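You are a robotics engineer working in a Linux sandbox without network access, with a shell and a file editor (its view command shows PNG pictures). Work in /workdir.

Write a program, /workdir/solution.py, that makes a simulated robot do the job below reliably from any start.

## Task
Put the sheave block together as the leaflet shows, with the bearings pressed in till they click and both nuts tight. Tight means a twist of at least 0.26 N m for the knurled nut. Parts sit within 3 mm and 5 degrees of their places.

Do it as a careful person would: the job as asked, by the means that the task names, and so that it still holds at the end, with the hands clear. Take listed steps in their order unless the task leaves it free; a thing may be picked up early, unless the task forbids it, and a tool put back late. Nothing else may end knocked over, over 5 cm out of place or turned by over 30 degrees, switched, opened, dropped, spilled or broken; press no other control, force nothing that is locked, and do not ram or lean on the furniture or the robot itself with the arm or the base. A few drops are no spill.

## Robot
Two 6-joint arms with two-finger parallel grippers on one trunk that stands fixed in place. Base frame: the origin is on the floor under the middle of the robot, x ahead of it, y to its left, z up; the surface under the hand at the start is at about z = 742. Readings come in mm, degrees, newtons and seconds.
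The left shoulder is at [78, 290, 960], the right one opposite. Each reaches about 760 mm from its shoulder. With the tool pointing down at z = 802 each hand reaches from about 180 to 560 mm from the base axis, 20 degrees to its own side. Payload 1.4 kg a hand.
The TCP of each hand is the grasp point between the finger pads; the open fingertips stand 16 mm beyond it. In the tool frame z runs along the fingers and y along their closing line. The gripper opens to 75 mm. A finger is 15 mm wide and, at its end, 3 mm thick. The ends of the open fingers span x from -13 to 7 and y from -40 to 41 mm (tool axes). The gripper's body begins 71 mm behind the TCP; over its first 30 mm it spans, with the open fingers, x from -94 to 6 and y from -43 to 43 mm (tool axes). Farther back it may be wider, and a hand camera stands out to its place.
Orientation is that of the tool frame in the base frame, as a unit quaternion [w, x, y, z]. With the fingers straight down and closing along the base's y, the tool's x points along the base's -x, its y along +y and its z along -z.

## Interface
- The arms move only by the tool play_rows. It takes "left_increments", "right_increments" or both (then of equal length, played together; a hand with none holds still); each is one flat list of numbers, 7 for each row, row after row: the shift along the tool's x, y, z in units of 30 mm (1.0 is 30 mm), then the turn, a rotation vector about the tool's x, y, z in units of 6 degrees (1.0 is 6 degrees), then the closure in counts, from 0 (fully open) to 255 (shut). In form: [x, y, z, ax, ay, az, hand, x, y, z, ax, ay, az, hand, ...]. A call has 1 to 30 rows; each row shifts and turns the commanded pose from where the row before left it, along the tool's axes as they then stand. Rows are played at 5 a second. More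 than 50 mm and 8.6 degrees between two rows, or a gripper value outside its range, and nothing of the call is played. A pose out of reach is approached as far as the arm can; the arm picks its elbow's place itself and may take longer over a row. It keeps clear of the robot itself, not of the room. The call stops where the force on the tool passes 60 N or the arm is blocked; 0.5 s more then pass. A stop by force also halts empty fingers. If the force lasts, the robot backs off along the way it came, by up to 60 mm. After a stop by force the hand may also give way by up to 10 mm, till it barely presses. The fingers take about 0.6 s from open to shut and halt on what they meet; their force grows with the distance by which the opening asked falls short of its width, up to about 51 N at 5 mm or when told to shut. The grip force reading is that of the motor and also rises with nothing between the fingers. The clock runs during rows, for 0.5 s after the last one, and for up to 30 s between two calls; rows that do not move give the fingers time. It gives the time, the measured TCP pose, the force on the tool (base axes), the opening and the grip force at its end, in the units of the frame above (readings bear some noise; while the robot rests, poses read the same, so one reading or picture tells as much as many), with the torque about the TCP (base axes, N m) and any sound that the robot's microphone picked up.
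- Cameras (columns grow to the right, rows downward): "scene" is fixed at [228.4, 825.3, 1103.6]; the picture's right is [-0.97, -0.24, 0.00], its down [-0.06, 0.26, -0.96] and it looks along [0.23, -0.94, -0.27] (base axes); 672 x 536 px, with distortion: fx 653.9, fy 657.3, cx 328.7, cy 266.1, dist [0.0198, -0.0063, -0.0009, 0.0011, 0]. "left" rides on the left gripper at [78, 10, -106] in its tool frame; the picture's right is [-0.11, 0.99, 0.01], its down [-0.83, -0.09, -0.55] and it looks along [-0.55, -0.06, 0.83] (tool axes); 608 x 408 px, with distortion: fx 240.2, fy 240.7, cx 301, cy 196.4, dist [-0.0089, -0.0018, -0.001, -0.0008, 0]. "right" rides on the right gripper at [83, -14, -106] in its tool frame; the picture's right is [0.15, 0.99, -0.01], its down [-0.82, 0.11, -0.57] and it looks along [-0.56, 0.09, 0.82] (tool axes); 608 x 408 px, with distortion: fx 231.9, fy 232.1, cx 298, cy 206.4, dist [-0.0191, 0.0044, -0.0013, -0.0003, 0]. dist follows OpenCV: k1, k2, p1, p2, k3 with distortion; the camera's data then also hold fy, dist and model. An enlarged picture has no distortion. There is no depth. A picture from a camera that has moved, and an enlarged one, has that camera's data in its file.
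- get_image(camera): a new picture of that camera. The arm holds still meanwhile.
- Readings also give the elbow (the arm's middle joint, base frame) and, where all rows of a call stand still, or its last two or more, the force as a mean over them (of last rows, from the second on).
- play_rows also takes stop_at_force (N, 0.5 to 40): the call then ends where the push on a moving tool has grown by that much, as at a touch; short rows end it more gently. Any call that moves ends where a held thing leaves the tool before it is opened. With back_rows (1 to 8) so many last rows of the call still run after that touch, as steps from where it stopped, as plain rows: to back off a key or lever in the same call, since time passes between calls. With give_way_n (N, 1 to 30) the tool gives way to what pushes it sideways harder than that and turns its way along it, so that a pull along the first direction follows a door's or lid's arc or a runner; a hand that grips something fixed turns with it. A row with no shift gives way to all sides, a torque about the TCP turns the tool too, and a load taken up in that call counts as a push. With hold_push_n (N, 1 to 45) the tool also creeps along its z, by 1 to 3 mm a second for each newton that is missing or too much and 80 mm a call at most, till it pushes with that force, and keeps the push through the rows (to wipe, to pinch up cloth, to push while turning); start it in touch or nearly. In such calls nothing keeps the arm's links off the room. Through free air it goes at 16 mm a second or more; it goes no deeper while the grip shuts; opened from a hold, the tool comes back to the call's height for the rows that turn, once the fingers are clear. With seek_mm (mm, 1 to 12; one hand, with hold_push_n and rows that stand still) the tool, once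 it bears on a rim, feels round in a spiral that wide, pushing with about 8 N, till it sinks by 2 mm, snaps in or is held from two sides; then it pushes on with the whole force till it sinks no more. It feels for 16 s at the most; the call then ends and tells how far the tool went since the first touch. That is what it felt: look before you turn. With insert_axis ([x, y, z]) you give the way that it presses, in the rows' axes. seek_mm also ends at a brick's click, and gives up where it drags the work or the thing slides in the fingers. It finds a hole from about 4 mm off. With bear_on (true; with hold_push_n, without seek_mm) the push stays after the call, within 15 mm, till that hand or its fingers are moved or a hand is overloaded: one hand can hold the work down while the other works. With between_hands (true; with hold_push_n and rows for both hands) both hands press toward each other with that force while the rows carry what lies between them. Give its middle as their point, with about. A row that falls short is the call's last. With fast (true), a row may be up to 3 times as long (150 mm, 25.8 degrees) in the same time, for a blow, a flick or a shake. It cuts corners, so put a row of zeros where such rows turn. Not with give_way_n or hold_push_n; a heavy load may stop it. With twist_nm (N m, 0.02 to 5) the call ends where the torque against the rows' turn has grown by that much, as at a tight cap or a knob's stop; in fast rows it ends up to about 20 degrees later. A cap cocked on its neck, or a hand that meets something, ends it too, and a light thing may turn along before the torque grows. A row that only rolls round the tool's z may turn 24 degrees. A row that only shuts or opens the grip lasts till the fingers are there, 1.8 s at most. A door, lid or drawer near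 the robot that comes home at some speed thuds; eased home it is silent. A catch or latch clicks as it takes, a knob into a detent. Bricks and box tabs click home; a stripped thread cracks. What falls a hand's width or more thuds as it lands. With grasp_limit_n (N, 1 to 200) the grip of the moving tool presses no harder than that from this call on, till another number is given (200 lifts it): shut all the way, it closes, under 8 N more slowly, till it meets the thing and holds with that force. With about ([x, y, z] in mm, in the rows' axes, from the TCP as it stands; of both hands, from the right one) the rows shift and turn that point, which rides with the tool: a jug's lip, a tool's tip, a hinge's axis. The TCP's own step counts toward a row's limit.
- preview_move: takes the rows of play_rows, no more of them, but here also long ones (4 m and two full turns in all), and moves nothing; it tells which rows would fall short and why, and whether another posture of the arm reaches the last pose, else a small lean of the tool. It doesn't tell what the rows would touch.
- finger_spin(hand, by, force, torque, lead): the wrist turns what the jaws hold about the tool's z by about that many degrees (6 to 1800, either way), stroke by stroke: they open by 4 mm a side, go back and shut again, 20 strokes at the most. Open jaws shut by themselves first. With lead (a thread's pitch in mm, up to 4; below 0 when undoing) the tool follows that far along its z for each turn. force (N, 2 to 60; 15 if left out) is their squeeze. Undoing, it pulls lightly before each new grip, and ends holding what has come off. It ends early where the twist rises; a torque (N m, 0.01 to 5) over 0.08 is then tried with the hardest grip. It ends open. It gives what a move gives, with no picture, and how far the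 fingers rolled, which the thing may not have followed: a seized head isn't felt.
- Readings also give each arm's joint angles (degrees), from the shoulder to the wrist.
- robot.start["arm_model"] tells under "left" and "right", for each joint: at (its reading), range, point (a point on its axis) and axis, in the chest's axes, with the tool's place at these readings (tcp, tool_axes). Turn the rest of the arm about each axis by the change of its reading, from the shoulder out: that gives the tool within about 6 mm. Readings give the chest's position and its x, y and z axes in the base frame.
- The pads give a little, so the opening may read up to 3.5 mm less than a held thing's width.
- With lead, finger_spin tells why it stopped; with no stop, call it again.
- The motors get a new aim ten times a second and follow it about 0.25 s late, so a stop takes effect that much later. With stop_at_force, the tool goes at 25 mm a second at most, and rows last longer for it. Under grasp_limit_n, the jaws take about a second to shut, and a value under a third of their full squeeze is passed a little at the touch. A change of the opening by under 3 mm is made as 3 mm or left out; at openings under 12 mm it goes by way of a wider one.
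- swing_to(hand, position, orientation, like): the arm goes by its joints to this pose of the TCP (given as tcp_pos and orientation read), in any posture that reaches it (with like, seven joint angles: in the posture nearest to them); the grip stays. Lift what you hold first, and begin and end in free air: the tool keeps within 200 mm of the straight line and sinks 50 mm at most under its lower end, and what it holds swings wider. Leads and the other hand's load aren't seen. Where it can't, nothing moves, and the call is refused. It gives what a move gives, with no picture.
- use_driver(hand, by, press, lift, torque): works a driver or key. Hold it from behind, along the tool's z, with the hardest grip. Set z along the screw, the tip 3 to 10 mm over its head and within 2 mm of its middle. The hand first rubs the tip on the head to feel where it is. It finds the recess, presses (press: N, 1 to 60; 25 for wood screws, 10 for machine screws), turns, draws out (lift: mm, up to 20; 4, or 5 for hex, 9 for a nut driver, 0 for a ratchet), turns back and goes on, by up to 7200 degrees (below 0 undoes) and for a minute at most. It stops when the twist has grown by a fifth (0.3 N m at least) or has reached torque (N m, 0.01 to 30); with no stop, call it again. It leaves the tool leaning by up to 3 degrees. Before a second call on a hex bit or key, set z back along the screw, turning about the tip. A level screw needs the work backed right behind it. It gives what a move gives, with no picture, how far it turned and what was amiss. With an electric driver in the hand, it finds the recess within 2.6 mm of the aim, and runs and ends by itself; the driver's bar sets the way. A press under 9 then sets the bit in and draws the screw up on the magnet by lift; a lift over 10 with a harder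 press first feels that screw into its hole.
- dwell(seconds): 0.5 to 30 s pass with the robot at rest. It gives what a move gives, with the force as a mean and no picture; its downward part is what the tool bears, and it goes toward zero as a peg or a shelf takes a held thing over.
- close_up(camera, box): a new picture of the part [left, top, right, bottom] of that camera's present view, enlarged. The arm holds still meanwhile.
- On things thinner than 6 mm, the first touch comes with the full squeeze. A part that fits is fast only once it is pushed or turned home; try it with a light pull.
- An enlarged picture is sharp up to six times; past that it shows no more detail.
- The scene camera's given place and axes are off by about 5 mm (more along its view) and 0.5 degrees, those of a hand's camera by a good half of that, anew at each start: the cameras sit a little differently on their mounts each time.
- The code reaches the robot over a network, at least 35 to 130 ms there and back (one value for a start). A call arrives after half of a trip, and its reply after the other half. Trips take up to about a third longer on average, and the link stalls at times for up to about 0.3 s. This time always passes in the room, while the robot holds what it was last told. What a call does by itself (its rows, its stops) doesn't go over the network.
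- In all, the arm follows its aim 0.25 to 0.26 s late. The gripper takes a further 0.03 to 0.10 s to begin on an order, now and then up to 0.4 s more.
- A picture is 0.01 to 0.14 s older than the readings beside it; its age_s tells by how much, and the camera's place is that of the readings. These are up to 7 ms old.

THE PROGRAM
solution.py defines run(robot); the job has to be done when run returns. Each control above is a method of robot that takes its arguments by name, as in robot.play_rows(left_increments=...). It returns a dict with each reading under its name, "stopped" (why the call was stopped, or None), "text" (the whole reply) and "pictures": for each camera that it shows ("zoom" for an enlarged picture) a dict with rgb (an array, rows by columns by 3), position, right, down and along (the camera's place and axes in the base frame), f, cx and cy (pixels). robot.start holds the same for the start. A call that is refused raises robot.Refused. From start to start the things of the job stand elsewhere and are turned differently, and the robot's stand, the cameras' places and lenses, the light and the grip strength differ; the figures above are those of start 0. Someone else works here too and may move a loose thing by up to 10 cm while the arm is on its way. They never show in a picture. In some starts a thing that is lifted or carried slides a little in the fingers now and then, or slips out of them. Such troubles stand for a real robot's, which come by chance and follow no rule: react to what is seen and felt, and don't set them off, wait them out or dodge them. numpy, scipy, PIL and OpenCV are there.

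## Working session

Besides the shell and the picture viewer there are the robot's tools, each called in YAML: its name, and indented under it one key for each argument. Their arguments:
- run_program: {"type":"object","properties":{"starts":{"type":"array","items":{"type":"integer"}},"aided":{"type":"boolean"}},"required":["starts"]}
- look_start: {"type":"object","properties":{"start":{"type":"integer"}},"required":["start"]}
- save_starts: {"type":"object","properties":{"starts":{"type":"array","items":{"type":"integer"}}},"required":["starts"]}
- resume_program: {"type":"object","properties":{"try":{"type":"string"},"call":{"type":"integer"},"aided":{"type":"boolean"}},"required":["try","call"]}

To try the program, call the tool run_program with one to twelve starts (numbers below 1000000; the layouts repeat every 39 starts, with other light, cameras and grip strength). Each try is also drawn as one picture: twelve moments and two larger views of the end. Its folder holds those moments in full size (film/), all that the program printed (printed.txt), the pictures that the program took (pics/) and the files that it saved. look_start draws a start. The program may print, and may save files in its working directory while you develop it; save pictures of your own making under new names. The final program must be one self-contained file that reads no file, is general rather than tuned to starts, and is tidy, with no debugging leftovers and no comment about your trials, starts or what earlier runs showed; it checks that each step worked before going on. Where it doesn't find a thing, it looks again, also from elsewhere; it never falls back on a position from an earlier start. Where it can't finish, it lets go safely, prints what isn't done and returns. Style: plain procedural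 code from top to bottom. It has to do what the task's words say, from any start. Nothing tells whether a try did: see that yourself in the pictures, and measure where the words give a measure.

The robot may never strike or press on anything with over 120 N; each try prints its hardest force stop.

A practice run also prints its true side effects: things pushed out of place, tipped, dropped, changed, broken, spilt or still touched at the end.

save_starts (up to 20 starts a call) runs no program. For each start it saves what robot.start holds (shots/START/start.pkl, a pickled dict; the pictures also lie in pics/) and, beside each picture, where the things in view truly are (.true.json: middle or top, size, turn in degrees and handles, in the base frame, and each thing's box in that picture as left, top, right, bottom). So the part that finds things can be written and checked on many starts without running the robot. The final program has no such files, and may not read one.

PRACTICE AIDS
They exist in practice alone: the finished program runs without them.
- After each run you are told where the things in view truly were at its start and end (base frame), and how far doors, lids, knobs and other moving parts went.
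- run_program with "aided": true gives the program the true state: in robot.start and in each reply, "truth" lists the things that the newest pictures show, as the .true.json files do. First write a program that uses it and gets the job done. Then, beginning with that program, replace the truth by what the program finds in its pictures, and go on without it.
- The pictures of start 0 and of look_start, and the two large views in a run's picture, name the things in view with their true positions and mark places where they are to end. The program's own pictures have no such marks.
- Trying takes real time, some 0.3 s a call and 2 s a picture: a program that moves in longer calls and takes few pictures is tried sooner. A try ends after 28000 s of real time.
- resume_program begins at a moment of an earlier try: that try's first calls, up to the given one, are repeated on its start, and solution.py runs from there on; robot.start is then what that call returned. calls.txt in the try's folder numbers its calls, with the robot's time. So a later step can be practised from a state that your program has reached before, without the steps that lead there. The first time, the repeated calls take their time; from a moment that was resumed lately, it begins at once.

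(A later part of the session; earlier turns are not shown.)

```bash
cd /workdir && cat src/10_core.py src/15_parts.py
```

```text
"""Puts the sheave block together with two soft arms and their hand cameras.

Lengths are in mm and angles in radians, unless a name or a comment says otherwise.
A pose is a 4 x 4 matrix in the base frame. All that is known about the robot and
the work is kept in one dict, `job`, which every step reads and updates.
"""
from itertools import combinations

import cv2
import numpy as np
from scipy.linalg import block_diag
from scipy.spatial.transform import Rotation

DEG = np.pi / 180
UP = np.array([0.0, 0.0, 1.0])

# ---------------------------------------------------------------- the robot
SHOULDER = np.array([60.0, 300.0, 960.0])   # on the first axis of the left arm
SHOULDER_OUT, UPPER_ARM, FOREARM, ELBOW_STEP, WRIST = 20.0, 264.0, 245.0, 60.0, 74.0
WRIST_TO_TCP = np.array([44.0, 0.0, 166.0])
JOINT_LOW = np.array([-100, -60, 30, -80, -70, -113]) * DEG    # ranges less a margin
JOINT_HIGH = np.array([100, 112, 168, 83, 70, 113]) * DEG
JOINT_LAG = np.array([0.3, 0.8, 0.6, 0.55, 0.5, 0.5]) * DEG    # first guess of the friction
JOINT_STIFFNESS = np.array([80, 80, 80, 10, 10, 10]) * 1000.0  # N mm per radian
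FULL_GAP = 75.0
PINCH = np.array([2.0, 0.0, 11.0])          # the point of the pads that holds a part
# A finger from its tip back, in the tool frame: z, x of the back edge, thickness.
FINGER = [(16, -4.3, 2.5), (0, -18.5, 5.3), (-13, -26.2, 7.6), (-26, -33.8, 13), (-44, -70, 22),
          (-50, -96, 24), (-65, -96, 24)]
FINGER_FRONT = 7.1
TABLE_GUESS = 742.0

# Errors of an arm: joint zeros (6), shift and turn of the camera (6) and of the arm's foot (6),
# sag for each N m at the shoulder, elbow and wrist (3), and play (1).
ERROR_MEAN = np.r_[0, 0.4, np.zeros(14), -1.2, 0, 0.045, 0.03, 0.15, 0.12] * DEG
ERROR_SPREAD = np.r_[np.array([0.5, 0.6, 1, 2.5, 2.5, 2.5]) * DEG, 2.5, 2.5, 2.5, [0.2 * DEG] * 3,
                     10, 4, 4, np.array([0.3, 0.45, 0.01, 0.015, 0.03, 0.2, 0.04]) * DEG]
MOUNT_ERRORS, FOOT_ERRORS = slice(6, 12), slice(12, 18)
CAMERA_STRAY = np.array([0.3] * 3 + [0.07 * DEG] * 3)    # what these errors leave unexplained
EDGE_NOISE = 2.0                            # pixels; generous, as neighbours err alike


class Trouble(Exception):
    """A step did not work; its text says what was seen or felt."""


# ---------------------------------------------------------------- geometry
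def turn(axis, angle):
    c, s = np.cos(angle), np.sin(angle)
    if axis == "x":
        return np.array([[1, 0, 0], [0, c, -s], [0, s, c]])
    if axis == "y":
        return np.array([[c, 0, s], [0, 1, 0], [-s, 0, c]])
    return np.array([[c, -s, 0], [s, c, 0], [0, 0, 1]])


def make_pose(position, rotation=None):
    pose = np.eye(4)
    pose[:3, 3] = position
    if rotation is not None:
        pose[:3, :3] = rotation
    return pose


def small_pose(six):
    return make_pose(six[:3], cv2.Rodrigues(np.array(six[3:6], float))[0])


def six_of(pose):
    return np.r_[pose[:3, 3], Rotation.from_matrix(pose[:3, :3]).as_rotvec()]


def apply(pose, points):
    return np.asarray(points, float) @ pose[:3, :3].T + pose[:3, 3]


def invert(pose):
    return make_pose(-pose[:3, :3].T @ pose[:3, 3], pose[:3, :3].T)


def shifted(pose, shift):
    return make_pose(pose[:3, 3] + shift, pose[:3, :3])


def unit(vectors):
    return vectors / (np.linalg.norm(vectors, axis=-1, keepdims=True) + 1e-12)


def wrap(angle, period=2 * np.pi):
    return (angle + period / 2) % period - period / 2


def yaw_of(pose):
    return np.arctan2(pose[1, 0], pose[0, 0])


def hand_pose(point, heading, tilt):
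    """The tool with its pinch at `point`, its pads upright, leaning by `tilt` toward `heading`."""
    rotation = turn("z", heading) @ turn("y", np.pi - tilt)
    return make_pose(point - rotation @ PINCH, rotation)


def hand_angles(pose):
    heading = np.arctan2(-pose[0, 1], pose[1, 1])
    along = turn("z", -heading) @ pose[:3, 2]
    return heading, np.arctan2(along[0], -along[2])


def hand_hulls(gap):
    """Corners of the convex pieces of the fingers and of the gripper's body, in the tool frame."""
    hulls = [[(x, y, z) for x in (-94, 7) for y in (-44, 44) for z in (-101, -60)]]
    for side in (-1, 1):
        for piece in zip(FINGER, FINGER[1:]):
            hulls.append([(x, side * (gap / 2 + y), z) for z, back, thick in piece
                          for x in (back, FINGER_FRONT) for y in (0, thick)])
    return np.array(hulls, float)


# ---------------------------------------------------------------- kinematics
def chain(arm, q):
    """The tool's pose, a point on each joint's axis, and the axes."""
    r0 = turn("z", q[0])
    r1, r2, r3 = (r0 @ turn("y", pitch) for pitch in np.cumsum(q[1:4]))
    r5 = r3 @ turn("x", -q[4]) @ turn("z", -q[5])
    p1 = arm["base"] + SHOULDER_OUT * r0[:, 0]
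    p2 = p1 + UPPER_ARM * r1[:, 2]
    p3 = p2 + FOREARM * r2[:, 2] - ELBOW_STEP * r2[:, 0]
    p4 = p3 + WRIST * r3[:, 2]
    return (make_pose(p4 + r5 @ WRIST_TO_TCP, r5), np.array([arm["base"], p1, p2, p3, p4, p4]),
            np.array([UP, r0[:, 1], r0[:, 1], r0[:, 1], -r3[:, 0], -r5[:, 2]]))


def jacobian(arm, q, point):
    _, points, axes = chain(arm, q)
    return np.vstack([np.cross(axes, point - points).T, axes.T])


def solve_joints(arm, pose):
    """The joints of a faultless arm at this pose; out of reach, the elbow is straight."""
    wrist = pose[:3, 3] - pose[:3, :3] @ WRIST_TO_TCP - arm["base"]
    swivel = np.arctan2(wrist[1], wrist[0])
    rest = turn("z", -swivel) @ pose[:3, :3]
    pitch = np.arctan2(rest[0, 2], rest[2, 2]) % (2 * np.pi)
    sway = np.arcsin(np.clip(rest[1, 2], -1, 1))
    rest = (turn("y", pitch) @ turn("x", -sway)).T @ rest
    out = np.hypot(wrist[0], wrist[1]) - SHOULDER_OUT - WRIST * np.sin(pitch)
    up = wrist[2] - WRIST * np.cos(pitch)
    fore = np.hypot(FOREARM, ELBOW_STEP)
    cosine = np.clip((out**2 + up**2 - UPPER_ARM**2 - fore**2) / (2 * UPPER_ARM * fore), -1, 1)
    bend = np.arccos(cosine)
    shoulder = np.arctan2(out, up) - np.arctan2(fore * np.sin(bend), UPPER_ARM + fore * cosine)
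    elbow = bend + np.arctan2(ELBOW_STEP, FOREARM)
    return np.array([swivel, shoulder, elbow, pitch - shoulder - elbow, sway, -yaw_of(rest)])


def joint_errors(arm, q, play, errors):
    """How far the links stand from what the motors read."""
    tool, points, axes = chain(arm, q)
    masses = np.array([0, 1.2, 1.0, 0.45, 0.4, 0.7])
    centres = np.vstack([(points[:5] + points[1:]) / 2, apply(tool, [-34, 0, -86])])
    carried = np.cumsum(masses[::-1])[::-1, None]
    lever = np.cumsum((masses[:, None] * centres)[::-1], axis=0)[::-1] - carried * points
    load = 0.00981 * (lever[:, 0] * axes[:, 1] - lever[:, 1] * axes[:, 0])
    slack = errors[21] * np.array([1, 0.3, 0, 0, 0.4, 0.25])
    return errors[:6] + errors[[18, 18, 19, 20, 20, 20]] * load - slack * play


def foot_error(arm, errors):
    return make_pose(arm["base"]) @ small_pose(errors[FOOT_ERRORS]) @ make_pose(-arm["base"])


def true_pose(arm, q, play, errors):
    return foot_error(arm, errors) @ chain(arm, q + joint_errors(arm, q, play, errors))[0]


def tool_pose(arm):
    return true_pose(arm, arm["q"], arm["play"], arm["errors"])


def camera_mount(arm):
    return arm["mount"] @ small_pose(arm["errors"][MOUNT_ERRORS])


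def joints_for(arm, pose, play=0.0):
    """The motor angles at which the tool truly has this pose."""
    q = solve_joints(arm, invert(foot_error(arm, arm["errors"])) @ pose)
    return q - joint_errors(arm, q - arm["errors"][:6], play, arm["errors"])


def joint_room(arm, pose):
    """The least angle that any joint has left at this pose; below zero it is out of reach."""
    q = solve_joints(arm, invert(foot_error(arm, arm["errors"])) @ pose) - arm["errors"][:6]
    return min(np.min(q - JOINT_LOW), np.min(JOINT_HIGH - q))


def bearing_from(arm, point):
    return np.arctan2(point[1] - arm["base"][1], point[0] - arm["base"][0])


# ---------------------------------------------------------------- readings
def read_pose(reply, name):
    w, x, y, z = reply[name + "_orientation"]
    return make_pose(reply[name + "_tcp_pos"], Rotation.from_quat([x, y, z, w]).as_matrix())


def read_camera(picture):
    axes = np.array([picture["right"], picture["down"], picture["along"]]).T
    return make_pose(picture["position"], Rotation.from_matrix(axes).as_matrix())


def read_joints(arm, reply):
    """The joint angles, sharpened by the tool's pose, which is given more finely."""
    a, side = reply[arm["name"] + "_joint angles"], arm["side"]
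    q = np.array([-side * a[0], a[1], a[3], a[4], side * (a[5] - 90), side * a[6]]) * DEG
    tool, read = chain(arm, q)[0], read_pose(reply, arm["name"])
    miss = np.r_[read[:3, 3] - tool[:3, 3],
                 Rotation.from_matrix(read[:3, :3] @ tool[:3, :3].T).as_rotvec()]
    weight = np.array([0.01] * 3 + [1.0] * 3)
    rows = np.vstack([jacobian(arm, q, tool[:3, 3]) * weight[:, None], np.eye(6)])
    return q + np.linalg.lstsq(rows, np.r_[miss * weight, np.zeros(6)], rcond=None)[0]


def take_readings(job, reply):
    for arm in job["arms"]:
        q = read_joints(arm, reply)
        arm["play"] = np.clip(arm["play"] + (q - arm["q"]) / (0.15 * DEG), -1, 1)
        arm["q"], arm["gap"] = q, reply[arm["name"] + "_finger_gap"]
    job["reply"] = reply


def new_job(robot):
    job = {"robot": robot, "arms": [], "table": TABLE_GUESS, "things": [],
           "views": [], "stations": [], "links": []}
    for name, side in (("left", 1), ("right", -1)):
        arm = {"name": name, "side": side, "base": SHOULDER * [1, side, 1],
               "errors": ERROR_MEAN.copy(), "play": np.zeros(6), "lag": JOINT_LAG.copy(),
               "droop": np.zeros(6), "grip": FULL_GAP, "held": None, "blur": 0.04,
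               "prior": (ERROR_MEAN.copy(), np.diag(ERROR_SPREAD**-2))}
        arm["q"] = arm["aim"] = read_joints(arm, robot.start)
        arm["mount"] = invert(chain(arm, arm["q"])[0]) @ read_camera(robot.start["pictures"][name])
        job["arms"].append(arm)
    take_readings(job, robot.start)
    return job


# ---------------------------------------------------------------- moving
def swing(job, arm, q):
    """Goes by the joints; afterward the commanded pose is known exactly."""
    pose = chain(arm, q)[0]
    x, y, z, w = Rotation.from_matrix(pose[:3, :3]).as_quat().tolist()
    take_readings(job, job["robot"].swing_to(hand=arm["name"], position=pose[:3, 3].tolist(),
                                             orientation=[w, x, y, z]))
    arm["aim"] = q


def play(job, arm, aims, grips=None, **options):
    """Commands these motor angles and openings, one row for each, or more for a long step."""
    rows, pose = [], chain(arm, arm["aim"])[0]
    for aim, grip in zip(aims, grips or [arm["grip"]] * len(aims)):
        step = invert(pose) @ chain(arm, aim)[0]
        angle = Rotation.from_matrix(step[:3, :3]).magnitude()
        count = 1 + int(max(np.linalg.norm(step[:3, 3]) / 45, angle / (8.2 * DEG)))
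        for q in np.linspace(arm["aim"], aim, count + 1)[1:]:
            step = invert(pose) @ chain(arm, q)[0]
            pose = pose @ step
            rows.append(np.r_[step[:3, 3] / 30,
                              Rotation.from_matrix(step[:3, :3]).as_rotvec() / (6 * DEG),
                              round(255 * (1 - min(grip, FULL_GAP) / FULL_GAP))])
        arm["aim"], arm["grip"] = aim, grip
    for first in range(0, len(rows), 30):
        numbers = np.ravel(rows[first:first + 30]).tolist()
        reply = job["robot"].play_rows(**{arm["name"] + "_increments": numbers}, **options)
        take_readings(job, reply)
        if reply["stopped"]:
            swing(job, arm, arm["q"])
            raise Trouble(f"the {arm['name']} arm stopped: {reply['stopped']}")


def set_grip(job, arm, gap, **options):
    play(job, arm, [arm["aim"]] * 2, [gap] * 2, **options)


def lead(arm, poses):
    """Motor aims that take the tool through these poses, ahead of it by the joints' friction."""
    aims, last = [], arm["q"] - joints_for(arm, tool_pose(arm), arm["play"])
    last = last + joints_for(arm, tool_pose(arm))
    way = np.clip((arm["aim"] + arm["droop"] - arm["q"]) / arm["lag"], -1, 1)
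    for pose in poses:
        q = joints_for(arm, pose)
        way = np.clip(way + (q - last) / (0.12 * DEG), -1, 1)
        aims.append(joints_for(arm, pose, way) + way * arm["lag"] - arm["droop"])
        last = q
    return aims, way


def line(start, end, step):
    """Poses along a straight line, at most `step` apart, which slow down toward the end."""
    first, last = (np.r_[apply(pose, PINCH), hand_angles(pose)] for pose in (start, end))
    change = last - first
    count = max(np.linalg.norm(change[:3]) / step, np.linalg.norm(change[3:]) / (7 * DEG))
    shares = np.linspace(0, 1, int(count) + 2)[1:]
    if count > 2:
        shares = np.r_[shares[:-1], 1 - 0.3 * shares[0], 1]
    sways = [Rotation.from_matrix(hand_pose(0, *v[3:])[:3, :3].T @ pose[:3, :3]).as_rotvec()
             for v, pose in ((first, start), (last, end))]
    poses = []
    for share in shares:
        v = first + share * change
        sway = small_pose(np.r_[0, 0, 0, sways[0] + share * (sways[1] - sways[0])])
        poses.append(hand_pose(v[:3], v[3], v[4]) @ make_pose(PINCH) @ sway @ make_pose(-PINCH))
    return poses


def move(job, arm, *corners, step=30.0):
    """Moves through free air along straight lines, and learns the friction from the miss."""
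    poses, before = [tool_pose(arm)], arm["q"]
    for corner in corners:
        poses += line(poses[-1], corner, step)
    aims, way = lead(arm, poses[1:])
    play(job, arm, [np.clip(aim, JOINT_LOW - 4 * DEG, JOINT_HIGH + 4 * DEG) for aim in aims + aims[-1:]])
    miss = np.clip(arm["q"] - joints_for(arm, poses[-1], way), -DEG, DEG)
    miss *= (np.abs(arm["q"] - before) > 2 * DEG) & (np.abs(way) == 1)
    arm["lag"] = np.clip(arm["lag"] - 0.1 * miss * way, 0.4 * JOINT_LAG, 3 * JOINT_LAG)
    arm["droop"] = arm["droop"] + 0.1 * miss


# ---------------------------------------------------------------- the parts
# Posts on the wall plate: place along the plate, radius, height of the top.
AXLES = [(-54.0, 4.0, 72.5), (54.0, 4.0, 72.5)]
MIDDLE_POST = [(0.0, 4.0, 55.5)]
END_POSTS = [(-94.0, 3.0, 55.5), (94.0, 3.0, 55.5)]
POSTS = AXLES + MIDDLE_POST + END_POSTS
PLATE_THICKNESS = 6.0

# A shape stands on z = 0. Drums: x, y, radius, bottom, top. Rings (holes and marks): x, y,
# radius, z. Slabs: half length, half width, bottom, top.
SHAPES = {
    "plate": {"slabs": [(107.8, 41.8, 0, PLATE_THICKNESS)],
              "drums": [(x, 0, r, PLATE_THICKNESS, top - 1) for x, r, top in POSTS],
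              "rings": [(x, y, 4.45, PLATE_THICKNESS) for x in (-92, 92) for y in (-29, 29)]},
    "cover": {"slabs": [(106, 17, 0, 4)], "rings": [(x, 0, r + 0.3, 4) for x, r, _ in POSTS]},
    "spacer": {"drums": [(0, 0, 9, 0, 10)], "rings": [(0, 0, 4.15, 10)]},
    "sheave": {"drums": [(0, 0, 29, 0, 2), (0, 0, 29, 16, 18)], "rings": [(0, 0, 11, 18)],
               "cores": [(0, 0, 24, 0, 18)]},
    "bearing": {"drums": [(0, 0, 11, 0, 10), (0, 0, 13, 10, 12), (0, 0, 7, 12, 16)],
                "rings": [(0, 0, 4.15, 16), (0, 0, 10.5, 12)]},
    "pillar": {"drums": [(0, 0, 9, 0, 45)], "rings": [(0, 0, 4.15, 45)]},
    "roller": {"drums": [(0, 0, 7, 0, 45)], "rings": [(0, 0, 3.3, 45)]},
    "washer": {"drums": [(0, 0, 12, 0, 3)], "rings": [(0, 0, 4.15, 3)]},
    "nut": {"drums": [(0, 0, 16, 0, 14)], "rings": [(0, 0, 4.15, 14)]},
}
# How a part is held: its width between the pads, and the pinch's height over its foot.
GRIPS = {"spacer": (18, 8.5), "sheave": (58, 14), "bearing": (26, 11), "pillar": (18, 38),
         "roller": (14, 38), "cover": (34, 3), "washer": (24, 3), "nut": (32, 9)}


# The leaflet's steps: the kind of part, its posts, and the height of its foot when it is home.
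STEPS = [("spacer", AXLES, 6), ("sheave", AXLES, 16), ("bearing", AXLES, 24), ("spacer", AXLES, 40),
         ("pillar", MIDDLE_POST, 6), ("roller", END_POSTS, 6), ("cover", MIDDLE_POST, 51),
         ("washer", AXLES, 55), ("nut", AXLES, 58)]
CARRY_HEIGHT = 88.0                         # of a carried part's foot, over the table
TILTS = np.array([14, 20, 7, 26, 0, 31, 36, 40]) * DEG     # of the hand, the best first
```

```bash
cd /workdir && cat src/20_pics.py src/30_edges.py
```

```text
# ---------------------------------------------------------------- pictures
def project(view, points):
    local = apply(invert(view["camera"]), points)
    return view["f"] * local[..., :2] / np.maximum(local[..., 2:], 1.0) + view["centre"]


def take_picture(job, arm, box=None):
    """A picture of the hand's camera, free of distortion; with a box, that part enlarged."""
    if box is None:
        picture = job["robot"].get_image(camera=arm["name"])["pictures"][arm["name"]]
    else:
        reply = job["robot"].close_up(camera=arm["name"], box=[float(side) for side in box])
        picture = reply["pictures"]["zoom"]
    f, cx, cy = picture["f"], picture["cx"] - 0.5, picture["cy"] - 0.5
    rgb, filled = picture["rgb"], np.full(picture["rgb"].shape[:2], 255, np.uint8)
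    if box is None and picture.get("dist") is not None:
        lenses = [np.array([[f, 0, cx], [0, fy, cy], [0, 0, 1]]) for fy in (picture["fy"], f)]
        rgb, filled = (cv2.undistort(image, lenses[0], np.array(picture["dist"], float), None, lenses[1])
                       for image in (rgb, filled))
    view = {"rgb": rgb, "filled": filled // 255, "f": f, "centre": np.array([cx, cy]),
            "arm": arm, "q": arm["q"], "play": arm["play"], "gap": arm["gap"]}
    place_view(view)
    return view


def place_view(view):
    """Works out where the camera stood and which pixels the hand leaves free."""
    arm, free = view["arm"], view["filled"].copy()
    view["tool"] = true_pose(arm, view["q"], view["play"], arm["errors"])
    view["camera"] = view["tool"] @ camera_mount(arm)
    for corners in hand_hulls(view["gap"]):
        pixels = project(view, apply(view["tool"], corners))
        cv2.fillConvexPoly(free, cv2.convexHull(np.round(pixels).astype(np.int32)), 0)
    margin = 3 + 2 * int(view["f"] * arm["blur"])
    view["free"] = cv2.erode(free, np.ones((margin, margin), np.uint8))


def wide_view(job, arm, tool):
    """What the hand's camera would take in with the tool at this pose."""
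    picture = job["robot"].start["pictures"][arm["name"]]
    return {"camera": tool @ camera_mount(arm), "f": picture["f"],
            "centre": np.array([picture["cx"], picture["cy"]]),
            "size": np.array(picture["rgb"].shape[1::-1])}


def zoom_on(job, arm, points, margin):
    """An enlarged picture that holds these points with a margin (mm) round them."""
    wide = wide_view(job, arm, tool_pose(arm))
    points = np.atleast_2d(points)
    pixels, size = np.clip(project(wide, points), 0, wide["size"]), wide["size"]
    pad = margin * wide["f"] / np.linalg.norm(points - wide["camera"][:3, 3], axis=1).mean()
    half = size * np.clip(np.max((np.ptp(pixels, axis=0) + 2 * pad) / size), 1 / 6, 0.8) / 2
    middle = np.clip((pixels.min(axis=0) + pixels.max(axis=0)) / 2, half, size - half)
    return take_picture(job, arm, np.r_[middle - half, middle + half])


# ---------------------------------------------------------------- fitting shapes to edges
def line_samples(start, end, spacing):
    start, end = np.array(start, float), np.array(end, float)
    count = int(np.linalg.norm(end - start) / spacing)
    points = start + (np.arange(count)[:, None] + 0.5) / max(count, 1) * (end - start)
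    return np.c_[points, np.tile(unit(end - start), (count, 1))]


def ring_samples(x, y, radius, z, spacing):
    angles = np.linspace(0, 2 * np.pi, max(10, int(2 * np.pi * radius / spacing)), endpoint=False)
    c, s = np.cos(angles), np.sin(angles)
    return np.c_[x + radius * c, y + radius * s, z + 0 * c, -s, c, 0 * c]


def shape_edges(shape, eye, spacing):
    """Points on a shape's edges and outlines as seen from `eye`, each with the edge's direction."""
    samples = [ring_samples(*ring, spacing) for ring in shape.get("rings", [])]
    samples += [line_samples(*ends, spacing) for ends in shape.get("lines", [])]
    for x, y, radius, bottom, top in shape.get("drums", []):
        samples += [ring_samples(x, y, radius, z, spacing) for z in (bottom, top)]
        toward = np.arctan2(eye[1] - y, eye[0] - x)
        spread = np.arccos(min(1.0, radius / (np.hypot(eye[0] - x, eye[1] - y) + 1e-9)))
        for angle in (toward - spread, toward + spread):
            side = x + radius * np.cos(angle), y + radius * np.sin(angle)
            samples.append(line_samples((*side, bottom), (*side, top), spacing))
    for x, y, bottom, top in shape.get("slabs", []):
        corners = [(x, y), (-x, y), (-x, -y), (x, -y)]
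        samples += [line_samples((*corners[k - 1], z), (*corners[k], z), 2 * spacing)
                    for k in range(4) for z in (bottom, top)]
    return np.vstack(samples)


def hidden_by(thing, starts, ends, margin):
    """Whether each straight line passes through the thing, grown by `margin`."""
    local, shape = invert(thing["pose"]), thing["shape"]
    starts = apply(local, starts)
    rays = apply(local, ends) - starts + 1e-9

    def within(axis, low, high):
        limits = (np.array([[low - margin], [high + margin]]) - starts[:, axis]) / rays[:, axis]
        return np.sort(limits, axis=0)

    spans = [[within(0, -x, x), within(1, -y, y), within(2, bottom, top)]
             for x, y, bottom, top in shape.get("slabs", [])]
    square = np.sum(rays[:, :2] ** 2, axis=1)
    for x, y, radius, bottom, top in shape.get("drums", []) + shape.get("cores", []):
        offset = starts[:, :2] - (x, y)
        nearest = -np.sum(offset * rays[:, :2], axis=1) / square
        depth = nearest**2 - (np.sum(offset**2, axis=1) - (radius + margin) ** 2) / square
        spans.append([nearest + np.outer([-1, 1], np.sqrt(np.maximum(depth, 0))), within(2, bottom, top)])
    hidden = np.zeros(len(starts), bool)
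    for span in map(np.array, spans):
        hidden |= np.maximum(span[:, 0].max(axis=0), 0) < np.minimum(span[:, 1].min(axis=0), 1)
    return hidden


def in_picture(view, pixels, border=4):
    height, width = view["free"].shape
    x, y = np.moveaxis(np.round(pixels).astype(int), -1, 0)
    inside = (x >= border) & (y >= border) & (x < width - border) & (y < height - border)
    return inside & (view["free"][y.clip(0, height - 1), x.clip(0, width - 1)] > 0)


def seen_edges(view, thing, pose, others):
    """The thing's visible edges at this pose: pixels, normals, and how they move with the pose."""
    eye, axes = view["camera"][:3, 3], view["camera"][:3, :3]
    spacing = 4 * np.linalg.norm(eye - pose[:3, 3]) / view["f"]
    samples = shape_edges(thing["shape"], apply(invert(pose), eye), spacing)
    points = apply(pose, samples[:, :3])
    shown = in_picture(view, project(view, points)) & ((points - eye) @ axes[:, 2] > 20)
    shown &= ~hidden_by(dict(thing, pose=pose), points, eye, -0.1)
    for other in others:
        if other is not thing:
            shown &= ~hidden_by(other, points, eye, 0.8)
    points, along = points[shown], samples[shown, 3:] @ pose[:3, :3].T
    local = (points - eye) @ axes
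    flow = axes.T[:2] - (local[:, :2] / local[:, 2:])[:, :, None] * axes[:, 2]
    flow *= (view["f"] / local[:, 2])[:, None, None]
    normals = unit(np.einsum("nij,nj->ni", flow, along))[:, ::-1] * (1, -1)
    flow = np.concatenate([flow, np.cross((points - pose[:3, 3])[:, None], flow)], axis=2)
    return project(view, points), normals, flow @ np.kron(np.eye(2), pose[:3, :3])


def edge_field(rgb, blur, faint=0.012):
    """Edges as complex numbers: twice the angle of their normal, and a size of up to 1."""
    smooth = cv2.GaussianBlur(np.log(rgb.astype(np.float32) + 25), (0, 0), blur)
    gradient = (cv2.Sobel(smooth, -1, 1, 0) + 1j * cv2.Sobel(smooth, -1, 0, 1)) * (blur / 8)
    return np.mean(gradient**2, axis=2) / (np.mean(np.abs(gradient) ** 2, axis=2) + faint**2)


def search_pose(views, thing, others, changes, grain):
    """The best of these small changes of the thing's pose, which lie about `grain` mm apart."""
    scores = np.zeros(len(changes))
    for view in views:
        pixels, normals, flow = seen_edges(view, thing, thing["pose"], others)
        keep = slice(None, None, 1 + len(pixels) // 300)
        scale = view["f"] / np.linalg.norm(view["camera"][:3, 3] - thing["pose"][:3, 3])
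        field = edge_field(view["rgb"], max(1.0, 0.35 * grain * scale)) * view["free"]
        field = np.pad(field[1:-1, 1:-1], 1)
        x, y = np.moveaxis(pixels[keep, :, None] + 0.5 + flow[keep] @ changes.T, 1, 0).astype(int)
        found = field[y.clip(0, field.shape[0] - 1), x.clip(0, field.shape[1] - 1)]
        scores += np.real((normals[keep] @ (1, -1j)) ** 2 @ found)
    return thing["pose"] @ small_pose(changes[np.argmax(scores)])


def grid(*spans):
    """All combinations of values; each span is (reach, step), or 0 for no change."""
    axes = [np.arange(-int(s[0] / s[1]), int(s[0] / s[1]) + 1) * s[1] if s else [0.0] for s in spans]
    return np.stack(np.meshgrid(*axes, indexing="ij"), axis=-1).reshape(-1, len(spans))


def nearest_edges(view, pixels, normals, reach):
    """How far along each normal the picture has an edge, and how clear it is, from 0 to 1."""
    if "smooth" not in view:
        view["smooth"] = cv2.GaussianBlur(view["rgb"].astype(np.float32), (0, 0), 0.7)
    steps = np.arange(-int(2 * reach) - 2, int(2 * reach) + 3)
    spots = pixels[:, None] + steps[:, None] * normals[:, None]
    sideways = (normals[:, ::-1] * (1, -1))[:, None]
    strips = [cv2.remap(view["smooth"], (spots + side * sideways).astype(np.float32), None,
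                        cv2.INTER_LINEAR, borderMode=cv2.BORDER_REPLICATE) for side in (-1.5, 0, 1.5)]
    mean = sum(strips) / 3
    across = np.linalg.norm(mean[:, 2:] - mean[:, :-2], axis=2) / 2
    along = np.linalg.norm(strips[2] - strips[0], axis=2)[:, 2:-2] / 3
    left, peak, right = across[:, :-2], across[:, 1:-1], across[:, 2:]
    faint = 0.025 * (mean[:, 2:-2].mean(axis=2) + 25)
    clear = peak**2 / (peak**2 + 4 * along**2 + faint**2) * (peak >= left) * (peak > right)
    offsets = steps[2:-2] + np.clip(0.5 * (right - left) / (2 * peak - left - right + 1e-6), -1, 1)
    best = np.arange(len(pixels)), np.argmax(clear * peak**0.3 * np.exp(-0.5 * (offsets / reach) ** 2), 1)
    return offsets[best], clear[best]


def refine_pose(views, thing, others, pose, spread, reaches=(3, 2, 1.5, 1, 1)):
    """Fits the pose to the edges, within about `spread` of the one that the thing is thought to have.

    Gives the pose, the share of its edges that were found, and the inverse of its covariance.
    """
    trust, share = np.diag(np.asarray(spread, float) ** -2), 0.0
    certainty = trust
    for reach in reaches:
        offsets, clear, slopes = np.zeros(0), np.zeros(0), np.zeros((0, 6))
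        for view in views:
            pixels, normals, flow = seen_edges(view, thing, pose, others)
            if len(pixels):
                found = nearest_edges(view, pixels, normals, reach)
                offsets, clear = np.r_[offsets, found[0]], np.r_[clear, found[1]]
                slopes = np.vstack([slopes, np.einsum("ni,nij->nj", normals, flow)])
        gone, step = six_of(invert(thing["pose"]) @ pose), np.zeros(6)
        for _ in range(4):
            fit = clear / (1 + ((offsets - slopes @ step) / reach) ** 2) ** 2
            certainty = (slopes.T * fit) @ slopes / EDGE_NOISE**2 + trust
            step = np.linalg.solve(certainty, (slopes.T * fit) @ offsets / EDGE_NOISE**2 - trust @ gone)
        pose = pose @ small_pose(step)
        share = np.sum(clear * (np.abs(offsets - slopes @ step) < 1.3)) / max(len(clear), 25)
    return pose, share, certainty
```

```bash
cd /workdir && cat src/40_calib.py src/45_find.py src/50_plan.py
```

```text
# ---------------------------------------------------------------- calibration
def find_fingertips(arm, views):
    """Finds how the camera sits on the hand, from pictures of the open fingers on varied grounds."""
    view = dict(views[0], rgb=np.uint8(np.mean([v["rgb"] for v in views], axis=0)),
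                free=views[0]["filled"])
    outline = ([(back, 0, z) for z, back, _ in FINGER[3::-1]] + [(FINGER_FRONT, 0, FINGER[0][0])]
               + [(FINGER_FRONT, thick, z) for z, _, thick in FINGER[:3]])
    lines = [[(x, side * (view["gap"] / 2 + y), z) for x, y, z in ends]
             for side in (-1, 1) for ends in zip(outline, outline[1:])]
    fingers = {"shape": {"lines": lines}, "pose": view["tool"]}
    pose = search_pose([view], fingers, [], grid((14, 0.5), (10, 0.5), 0, 0, 0, 0), 1.5)
    pose, share, certainty = refine_pose([view], fingers, [], pose, ERROR_SPREAD[MOUNT_ERRORS],
                                         (8, 6, 4, 3, 2, 1.5, 1, 1))
    if share < 0.5:
        raise Trouble(f"the {arm['name']} camera does not show the fingertips")

    def mount_error(change):
        return six_of(invert(arm["mount"]) @ invert(pose @ small_pose(change)) @ view["camera"])

    found = mount_error(np.zeros(6))
    back = np.linalg.inv([(mount_error(nudge) - found) / 1e-4 for nudge in np.eye(6) * 1e-4])
    arm["errors"][MOUNT_ERRORS] = arm["prior"][0][MOUNT_ERRORS] = found
    arm["prior"][1][MOUNT_ERRORS, MOUNT_ERRORS] = back @ certainty @ back.T
    arm["blur"] = 0.004


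def features(view):
    """Rays to the picture's keypoints, in the camera's frame, and their descriptors."""
    if "features" not in view:
        grey = cv2.cvtColor(view["rgb"], cv2.COLOR_RGB2GRAY)
        mask = cv2.erode(view["free"], np.ones((9, 9), np.uint8))
        points, words = cv2.SIFT_create(1000, contrastThreshold=0.025).detectAndCompute(grey, mask)
        pixels = np.array([point.pt for point in points]).reshape(-1, 2) - 0.25
        rays = np.c_[(pixels - view["centre"]) / view["f"], np.ones(len(pixels))]
        words = np.zeros((0, 128), np.float32) if words is None else words
        view["features"] = rays, unit(np.sqrt(words)).astype(np.float32)
    return view["features"]


def match_views(first, second):
    """Pairs of rays that point at the same spots from two places."""
    (rays_a, words_a), (rays_b, words_b) = features(first), features(second)
    if min(len(rays_a), len(rays_b)) < 20:
        return (), ()
    likeness = words_a @ words_b.T
    rows, best = np.arange(len(likeness)), likeness.argmax(axis=1)
    mutual, top = likeness.argmax(axis=0)[best] == rows, likeness[rows, best].copy()
    likeness[rows, best] = 0
    clear = mutual & (1 - top < 0.6 * (1 - likeness.max(axis=1)))
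    if clear.sum() < 15:
        return (), ()
    a, b = rays_a[clear], rays_b[best[clear]]
    _, good = cv2.findEssentialMat(a[:, :2], b[:, :2], np.eye(3), cv2.RANSAC, 0.99,
                                   1.2 / min(first["f"], second["f"]), 200)
    if good is None or good.sum() < 12:
        return (), ()
    chosen = np.flatnonzero(good)
    chosen = chosen[::1 + len(chosen) // 60]
    return unit(a[chosen]), unit(b[chosen])


def ray_misses(cameras_a, rays_a, cameras_b, rays_b, heights):
    """The angles by which pairs of rays fail to meet, and to meet at their known heights."""
    a = np.einsum("nij,nj->ni", cameras_a[:, :3, :3], rays_a)
    b = np.einsum("nij,nj->ni", cameras_b[:, :3, :3], rays_b)
    eye_a, eye_b = cameras_a[:, :3, 3], cameras_b[:, :3, 3]
    plane_a, plane_b = np.cross(unit(eye_b - eye_a), a), np.cross(unit(eye_b - eye_a), b)
    gaps = np.sum(plane_a * b, axis=1) / np.sqrt(np.sum(plane_a**2 + plane_b**2, axis=1))
    far_a, far_b = (heights - eye_a[:, 2]) / a[:, 2], (heights - eye_b[:, 2]) / b[:, 2]
    apart = eye_a + far_a[:, None] * a - eye_b - far_b[:, None] * b
    apart = np.sum(apart * unit(np.cross(plane_a, UP)), axis=1)
    return np.where(np.isnan(heights), gaps, apart / np.hypot(far_a / a[:, 2], far_b / b[:, 2]))


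def link_views(job, view):
    """Adds a wide picture, and what it has in common with the earlier ones, to the calibration."""
    for other in job["stations"]:
        apart = np.linalg.norm(view["camera"][:3, 3] - other["camera"][:3, 3])
        for a, b in zip(*(match_views(view, other) if apart > 30 else ((), ()))):
            job["links"].append([len(job["stations"]), other["station"], *a, *b, np.nan])
    view["station"] = len(job["stations"])
    job["stations"].append(view)


def calibrate(job, more_links=()):
    """Finds the errors of both arms, and the table's height, such that all the linked rays meet.

    A link holds two stations, a ray from each, and the spot's height over the table, if known.
    """
    views, links = job["stations"], np.array([*job["links"], *more_links])
    if len(links) < 200:
        raise Trouble("the pictures have too little in common to calibrate the arms")
    i, j, a, b = links[:, 0].astype(int), links[:, 1].astype(int), links[:, 2:5], links[:, 5:8]
    shared, rows = 2 * len(ERROR_MEAN) + 1, np.arange(len(links))

    def cameras_at(values):
        errors = dict(zip(("left", "right"), values[1:shared].reshape(2, -1)))
        return np.array([true_pose(v["arm"], v["q"], v["play"], errors[v["arm"]["name"]])
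                         @ v["arm"]["mount"] @ small_pose(errors[v["arm"]["name"]][MOUNT_ERRORS])
                         @ small_pose(stray) for v, stray in zip(views, values[shared:].reshape(-1, 6))])

    strays = np.tile(CAMERA_STRAY, len(views))
    values = np.hstack([job["table"], *(arm["errors"] for arm in job["arms"]), 0 * strays])
    mean = np.hstack([job["table"], *(arm["prior"][0] for arm in job["arms"]), 0 * strays])
    trust = block_diag(0.01, *(arm["prior"][1] for arm in job["arms"]), np.diag(strays**-2))
    for noise in (0.03, 0.02, 0.01, 0.005, 0.003, 0.002, 0.001, 0.001, 0.001):
        cameras, heights = cameras_at(values), values[0] + links[:, 8]
        misses = ray_misses(cameras[i], a, cameras[j], b, heights)
        slopes = np.zeros((len(links), len(values)))
        for k, nudge in enumerate(np.eye(shared, len(values)) * 1e-5):
            moved = cameras_at(values + nudge)
            slopes[:, k] = ray_misses(moved[i], a, moved[j], b, heights + nudge[0]) - misses
        for k, nudge in enumerate(np.eye(6) * 1e-5, shared):
            moved = cameras @ small_pose(nudge)
            slopes[rows, k + 6 * i] = ray_misses(moved[i], a, cameras[j], b, heights) - misses
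            slopes[rows, k + 6 * j] = ray_misses(cameras[i], a, moved[j], b, heights) - misses
        slopes /= 1e-5
        weighted = slopes.T / (noise**2 + misses**2)
        values -= np.linalg.solve(weighted @ slopes + trust, weighted @ misses + trust @ (values - mean))
    if np.median(np.abs(misses)) > 0.15 * DEG:
        raise Trouble("the pictures do not agree with the arms' readings")
    job["table"] = values[0]
    for arm, errors in zip(job["arms"], values[1:shared].reshape(2, -1)):
        arm["errors"] = errors
    for view in views + job["views"]:
        place_view(view)
    return misses, values[shared:].reshape(-1, 6)


# ---------------------------------------------------------------- finding the parts
def height_of(thing):
    return max(solid[-1] for key in ("drums", "slabs") for solid in thing["shape"].get(key, []))


def views_of(views, thing):
    """The pictures that show the thing best, one from each station."""
    place, best = thing["pose"][:3, 3], {}
    for view in sorted(views, key=lambda v: np.linalg.norm(project(v, place) - v["free"].shape[::-1] / np.array(2))):
        if np.linalg.norm(view["camera"][:3, 3] - place) < 700 and in_picture(view, project(view, place), 15):
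            best.setdefault(view["station"], view)
    return list(best.values())


def part_links(job, things):
    """Links for the calibration, from the tops of round parts whose height over the table is known."""
    links = []
    for thing in things:
        rays = []
        for view in views_of(job["views"], thing) if "slabs" not in thing["shape"] else []:
            pose, share, _ = refine_pose([view], thing, things, thing["pose"], [3, 3] + [1e-4] * 4)
            if share > 0.55:
                rays.append((view["station"], unit(apply(invert(view["camera"]) @ pose, height_of(thing) * UP))))
        links += [[i, j, *a, *b, height] for (i, a), (j, b) in combinations(rays, 2)
                  for height in (np.nan, thing["rest"] + height_of(thing))]
    return links


# ---------------------------------------------------------------- choosing how to hold a part
def obstacles(job, place, *leave_out):
    """Points on all that stands near this place."""
    points = [job["clutter"]]
    for thing in job["things"]:
        if not any(thing is other for other in leave_out):
            points.append(apply(thing["pose"], shape_edges(thing["shape"], (0, 999, 0), 4)[:, :3]))
    points = np.vstack(points)
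    return points[np.linalg.norm(points[:, :2] - place[:2], axis=1) < 260]


def clearance(job, arm, tool, gaps, points):
    """The hand's distance from these points, while the opening goes from one gap to the other."""
    x, y, z = apply(invert(tool), points).T
    levels, backs, thicks = np.array(FINGER[::-1]).T
    eye = arm["mount"][:3, 3]
    outside = np.array([
        [np.maximum(0.75 * (np.interp(z, levels, backs) - x), x - FINGER_FRONT),
         np.maximum(gaps[0] / 2 - abs(y), abs(y) - gaps[1] / 2 - np.interp(z, levels, thicks)),
         np.maximum(z - levels[-1], levels[0] - z)],
        [abs(x + 44) - 54, abs(y) - 47, abs(z + 95) - 38],
        [np.hypot(x + 44, y) - 80, -99 + 0 * y, abs(z + 180) - 55],
        [abs(x - eye[0] / 2) - eye[0] / 2, abs(y - eye[1]) - 12, abs(z - eye[2] + 10) - 15],
        [np.sqrt((x - eye[0] - 6) ** 2 + (y - eye[1]) ** 2 + (z - eye[2] + 10) ** 2) - 25,
         -99 + 0 * y, -99 + 0 * y]])
    distances = np.linalg.norm(np.maximum(outside, 0), axis=1) + np.minimum(outside.max(axis=1), 0)
    return distances.min(initial=apply(tool, eye)[2] - 25 - job["table"])


def opening_for(thing):
    return min(GRIPS[thing["kind"]][0] + 12, FULL_GAP - 2)


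def grip_pose(thing, pose, heading, tilt, along=0.0):
    return hand_pose(apply(pose, [along, 0, GRIPS[thing["kind"]][1]]), heading, tilt)


def best_heading(job, arm, thing, pose, tilt, along, points):
    """The cost of the best way to hold the thing at this pose with this tilt, and its heading."""
    bearing, best = bearing_from(arm, pose[:3, 3]), (np.inf, 0.0)
    headings = bearing + np.arange(-105, 106, 15) * DEG
    if thing["kind"] == "cover":
        headings = wrap(yaw_of(pose) + np.array([0, np.pi]))
    for heading in headings[np.argsort(abs(headings - bearing))]:
        tool = grip_pose(thing, pose, heading, tilt, along)
        above = shifted(tool, (job["table"] + CARRY_HEIGHT - pose[2, 3]) * UP)
        room = min(joint_room(arm, tool), joint_room(arm, above))
        cost = 0.5 * abs(heading - bearing) + 3 * np.exp(-room / (5 * DEG))
        if room > 0 and cost < best[0]:
            gaps = GRIPS[thing["kind"]][0], opening_for(thing)
            free = min(clearance(job, arm, at, gaps, points) for at in (tool, above))
            if free > 1:
                best = min(best, (cost + 10 * np.exp(-free / 3), heading))
    return best


def plan_carry(job, thing, goal, arms=None):
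    """The cheapest way to take the thing from where it is to the goal with one hand."""
    ends = [(pose, obstacles(job, pose[:3, 3], thing)) for pose in (thing["pose"], goal)]
    best = {"cost": np.inf}
    for arm in arms or job["arms"]:
        for tilt in TILTS:
            for along in (0, -15, 15, -27, 27) if thing["kind"] == "cover" else (0,):
                cost = ((tilt - TILTS[0]) / (14 * DEG)) ** 2 + abs(along) / 15
                if cost < best["cost"]:
                    take, put = (best_heading(job, arm, thing, pose, tilt, along, points)
                                 for pose, points in ends)
                    if cost + take[0] + put[0] < best["cost"]:
                        best = {"cost": cost + take[0] + put[0], "arm": arm, "tilt": tilt,
                                "along": along, "take": take[1], "put": put[1], "thing": thing}
    return best
```

```bash
cd /workdir && cat dev/tail_log.py dev/tail_survey.py dev/load.py
```

```text
import pickle, time as _time
class Spy:
    def __init__(s,robot):
        s.r=robot; s.start=robot.start; s.Refused=robot.Refused; s.log=[]; s.n=0
    def __getattr__(s,name):
        def f(**kw):
            t=_time.time(); s.n+=1
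            r=getattr(s.r,name)(**kw)
            s.log.append((name,kw,{k:(v if k!='pictures' else {c:{a:b for a,b in p.items() if a!='rgb'} for c,p in v.items()}) for k,v in r.items()},_time.time()-t))
            return r
        return f
    def dump(s):
        st={k:(v if k!='pictures' else {c:{a:b for a,b in p.items() if a!='rgb'} for c,p in v.items()}) for k,v in s.start.items()}
        pickle.dump((st,s.log),open('log.pkl','wb'))
# inward bearing, distance, height, heading, tilt, tiles
LOOKOUTS=[(50,330,1045,-35,18,1),(45,400,1045,20,30,0),(25,250,1040,45,25,0),(15,290,1040,-10,15,1),(0,350,1040,-50,30,0),(-30,310,1040,15,17,1),(-10,230,1050,0,20,0)]
def lookout(arm,b,r,z,h,t):
    b=-arm['side']*b*DEG
    return hand_pose(np.r_[arm['base'][:2]+r*np.array([np.cos(b),np.sin(b)]),z],b-arm['side']*h*DEG,t*DEG)
def run(robot):
    t0=_time.time()
    robot=Spy(robot); job=new_job(robot); V=[]
    def keep(v,tag): V.append(dict(tag=tag,name=v['arm']['name'],jpg=cv2.imencode('.png',v['rgb'])[1] if 0 else None,n=robot.n,**{k:v[k] for k in ['f','centre','q','play','gap']}))
    wall=[t for t in robot.start['truth'] if 'wall' in t['name']][0]
    for arm in job['arms']: swing(job,arm,joints_for(arm,lookout(arm,*LOOKOUTS[-1][:5])))
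    for arm in job['arms']:
        for L in LOOKOUTS:
            move(job,arm,lookout(arm,*L[:5]),step=40); keep(take_picture(job,arm),'high')
            if L[5]:
                for x in (0,190,380):
                    for y in (0,110): keep(take_picture(job,arm,[x,y,x+228,y+153]),'tile')
            else: keep(zoom_on(job,arm,apply(tool_pose(arm),[[6,-45,5],[6,45,5]]),8),'tips')
        c=np.array(wall['centre']);d=np.linalg.norm(c[:2]-arm['base'][:2]);b=bearing_from(arm,c)
        if d<680:
            for r,h,t,z in [(min(d-70,500),0,15,870),(min(d-30,490),70,10,870),(min(d-30,490),-70,10,870),(min(d,580),0,32,860),(330,0,15,880)]:
                move(job,arm,hand_pose(np.r_[arm['base'][:2]+r*np.array([np.cos(b),np.sin(b)]),z],b+h*DEG,t*DEG),step=40); keep(take_picture(job,arm),'low')
                keep(zoom_on(job,arm,[c+[0,110,-30],c-[0,110,30],c+[0,0,35]],20),'plate')
            move(job,arm,lookout(arm,*LOOKOUTS[-1][:5]),step=40)
    pickle.dump(V,open('views.pkl','wb')); robot.dump()
    import os
    print(round(t0)%100000,round(_time.time()-t0),os.cpu_count(),[np.round(a[k]/DEG,2).tolist() for a in job['arms'] for k in ('lag','droop')])
import pickle,glob,cv2,numpy as np,sys
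sys.path.insert(0,'/workdir/dev')
from lib import *
np.set_printoptions(precision=2,suppress=True,linewidth=170)
def rgb(p): return cv2.imread(p)[:,:,::-1].copy()
class Replay:
    """plays back a logged run"""
    def __init__(s,run):
        s.start,s.log=pickle.load(open(run+'/log.pkl','rb')); s.n=0
        files=sorted(glob.glob(run+'/pics/*.png'),key=lambda p:(int(p.split('/')[-1].split('_')[0]),p))
        k=0
        for c in sorted(s.start['pictures']): s.start['pictures'][c]['rgb']=rgb(files[k]); k+=1
        s.files={}
        for i,(n,kw,r,dt) in enumerate(s.log):
            for c in r['pictures']: s.files[i]=files[k]; k+=1
    def get(s,i):
        r=s.log[i][2]
        if i in s.files:
            r=dict(r); r['pictures']={c:dict(p,rgb=rgb(s.files[i])) for c,p in r['pictures'].items()}
        return r
    def __getattr__(s,name):
        def f(**kw):
            assert s.log[s.n][0]==name,(s.n,name,s.log[s.n][0]); s.n+=1
            return s.get(s.n-1)
        return f
def load_views(run):
    """job and all views of a logged run"""
    R=Replay(run); job=new_job(R); V=[]
    arms={a['name']:a for a in job['arms']}
    while R.n<len(R.log):
        n,kw,r,dt=R.log[R.n]
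        if n in('get_image','close_up') and kw['camera'] in arms:
            v=take_picture(job,arms[kw['camera']],kw.get('box')); v['n']=R.n; v['wide']=n=='get_image'; V.append(v)
        else:
            R.n+=1
            if 'left_tcp_pos' in r: take_readings(job,r)
    return job,V
def survey(s):
    job,V=load_views('/workdir/runs/008_start%d'%s)
    for v,t in zip(V,pickle.load(open('/workdir/runs/008_start%d/views.pkl'%s,'rb'))): v['tag']=t['tag']
    return job,V
def save(name,im): cv2.imwrite('/workdir/v/'+name+'.png',np.ascontiguousarray(im[:,:,::-1]) if im.ndim==3 else im)
def montage(name,ims,cols,scale=1):
    h=max(i.shape[0] for i in ims);w=max(i.shape[1] for i in ims)
    M=np.zeros((h*-(-len(ims)//cols),w*cols,3),np.uint8)
    for k,i in enumerate(ims):
        if i.ndim==2: i=np.dstack([i]*3)
        M[k//cols*h:k//cols*h+i.shape[0],k%cols*w:k%cols*w+i.shape[1]]=i
    save(name,cv2.resize(M,None,fx=scale,fy=scale,interpolation=cv2.INTER_AREA if scale<1 else cv2.INTER_CUBIC))
KIND={'pulley wall plate':'plate','cover plate':'cover','brass spacer':'spacer','pulley sheave':'sheave','flanged bearing':'bearing','steel pillar':'pillar','keeper roller':'roller','thick washer':'washer','knurled nut':'nut'}
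def truth_things(R):
    out={}
    for r in [R.start]+[l[2] for l in R.log]:
        for t in r.get('truth') or []:
            if t['name'] in KIND:
                k=KIND[t['name']]; out.setdefault((k,tuple(t['centre'])),dict(kind=k,shape=SHAPES[k],pose=make_pose(t['centre'][:2]+[t['foot_top_z'][0]],turn('z',t['yaw']*DEG*(k in('plate','cover'))))))
    return list(out.values())
def overlay(view,thing,pose,others,z=2,crop=None):
    px,n,_=seen_edges(view,thing,pose,others)
    im=cv2.resize(view['rgb'],None,fx=z,fy=z,interpolation=cv2.INTER_CUBIC)
    if len(px):
        o,c=nearest_edges(view,px,n,1)
        for p,oo,cc in zip(px,o,c): cv2.circle(im,tuple(np.int32(((p+.5)*z-.5)*16)),12,(0,255,0) if cc>.4 and abs(oo)<1.3 else (255,0,255),-1,cv2.LINE_AA,4)
    if crop and len(px):
        c=(px.min(0)+px.max(0))/2*z; im=cv2.getRectSubPix(im,(crop,crop),tuple(map(float,np.round(c))))
    return im
from scipy.optimize import least_squares
def cal(s,fresh=False,tags=('high','low')):
    import os
    job,V=survey(s); fn='/workdir/dev/err%d.pkl'%s; T=truth_things(job['robot'])
    if fresh or not os.path.exists(fn):
        for a in job['arms']:
            if 'find_fingertips' in globals(): find_fingertips(a,[v for v in V if v['tag']=='tips' and v['arm'] is a])
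        for v in V:
            if v['tag'] in tags: link_views(job,v)
            if v['tag']=='tile': v['station']=len(job['stations'])-1; job['views'].append(v)
        calibrate(job)
        job['table']=[t for t in T if t['kind']=='plate'][0]['pose'][2,3]
        for t in T:
            t['truth']=t['pose']; t['rest']=t['pose'][2,3]-job['table']
            vs=views_of(job['views'],t)
            p=search_pose(vs,t,[],grid((18,3),(15,3),(12,3),0,0,0),3)
            t['pose'],t['share'],H=refine_pose(vs,t,[],p,[50,50,5,1e-4,1e-4,.05])
        m,st=calibrate(job,part_links(job,[t for t in T if t['share']>.5]))
        print('miss',np.median(abs(m))/DEG,'stray',st.std(0)/np.r_[1,1,1,DEG,DEG,DEG])
        for t in T:
            vs=views_of(job['views'],t)
            p=search_pose(vs,t,[],grid((6,2),(6,2),(6,2),0,0,0),2)
            t['pose'],t['share'],H=refine_pose(vs,t,[],p,[50,50,5,1e-4,1e-4,.05])
        pickle.dump(([a['errors'] for a in job['arms']],T,job['table']),open(fn,'wb'))
    E,job['things'],job['table']=pickle.load(open(fn,'rb'))
    for t in job['things']: t['shape']=SHAPES[t['kind']]
    for a,e in zip(job['arms'],E): a['errors']=e
    for v in V: place_view(v)
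    return job,V
def track(run,name='left'):
    """list of (call, kw, reply, aims, q) for one arm"""
    R=Replay(run); job=new_job(R); arm=job['arms'][name=='right']; pose=None; out=[]
    for i,(n,kw,r,dt) in enumerate(R.log):
        aims=[]
        if n=='swing_to' and kw['hand']==name:
            w,x,y,z=kw['orientation']; pose=make_pose(kw['position'],Rotation.from_quat([x,y,z,w]).as_matrix()); aims=[solve_joints(arm,pose)]
        elif n=='play_rows' and name+'_increments' in kw:
            for row in np.reshape(kw[name+'_increments'],(-1,7)):
                pose=pose@small_pose(np.r_[row[:3]*30,row[3:6]*6*DEG]); aims.append(solve_joints(arm,pose))
        elif n=='dwell' and out: aims=out[-1][3][-1:]
        if len(aims): out.append((i+1,kw,r,np.array(aims),read_joints(arm,r)))
    return arm,out
```

View /workdir/start0/pics/000_scene.png

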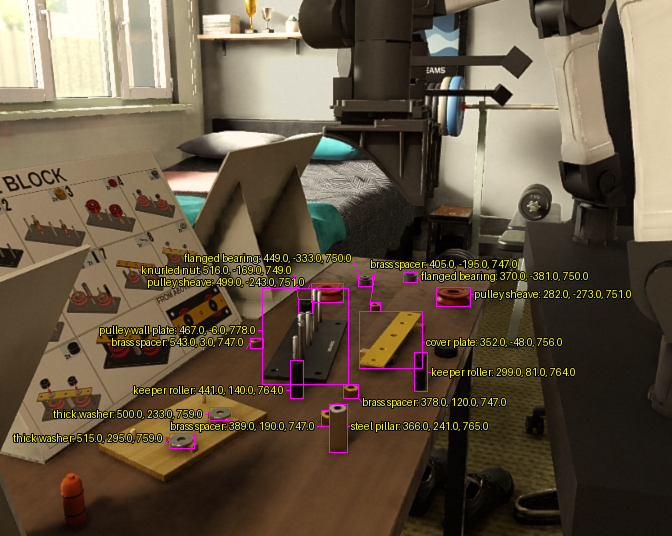

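View /workdir/start0/pics/000_left.png

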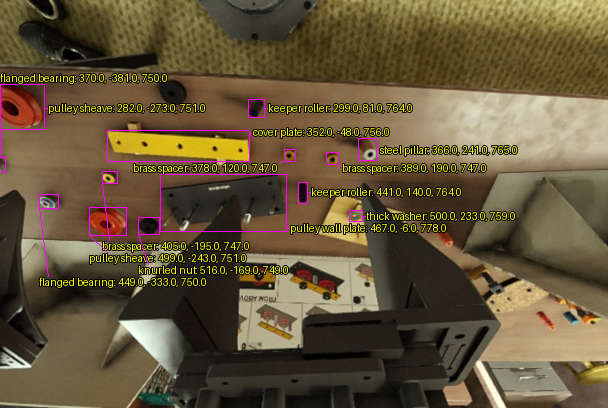

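```bash
cd /workdir && ls runs runs/008_start0 runs/008_start0/film v | head -120; cat shots/0/*scene.true.json | head -c 3000; ls shots/0
```

```text
runs:
003_start3
004_start0
005_start0
006_start39
007_start0
008_start0
008_start10
008_start20
008_start29
008_start3
008_start4
009_start0
009_start1
009_start2
010_start0
011_start0
012_start0

runs/008_start0:
calls.txt
film
film.png
log.pkl
pics
printed.txt
solution.py
views.pkl

runs/008_start0/film:
00_0s.png
01_5s.png
02_10s.png
03_23s.png
04_32s.png
05_37s.png
06_42s.png
07_50s.png
08_55s.png
09_69s.png
10_74s.png
11_77s.png

v:
a.png
b.png
l.png
l2.png
m_a.png
m_b.png
parts.png
plate.png
s4_left.png
tips.png
pics
start.pklcat: 'shots/0/*scene.true.json': No such file or directory
```

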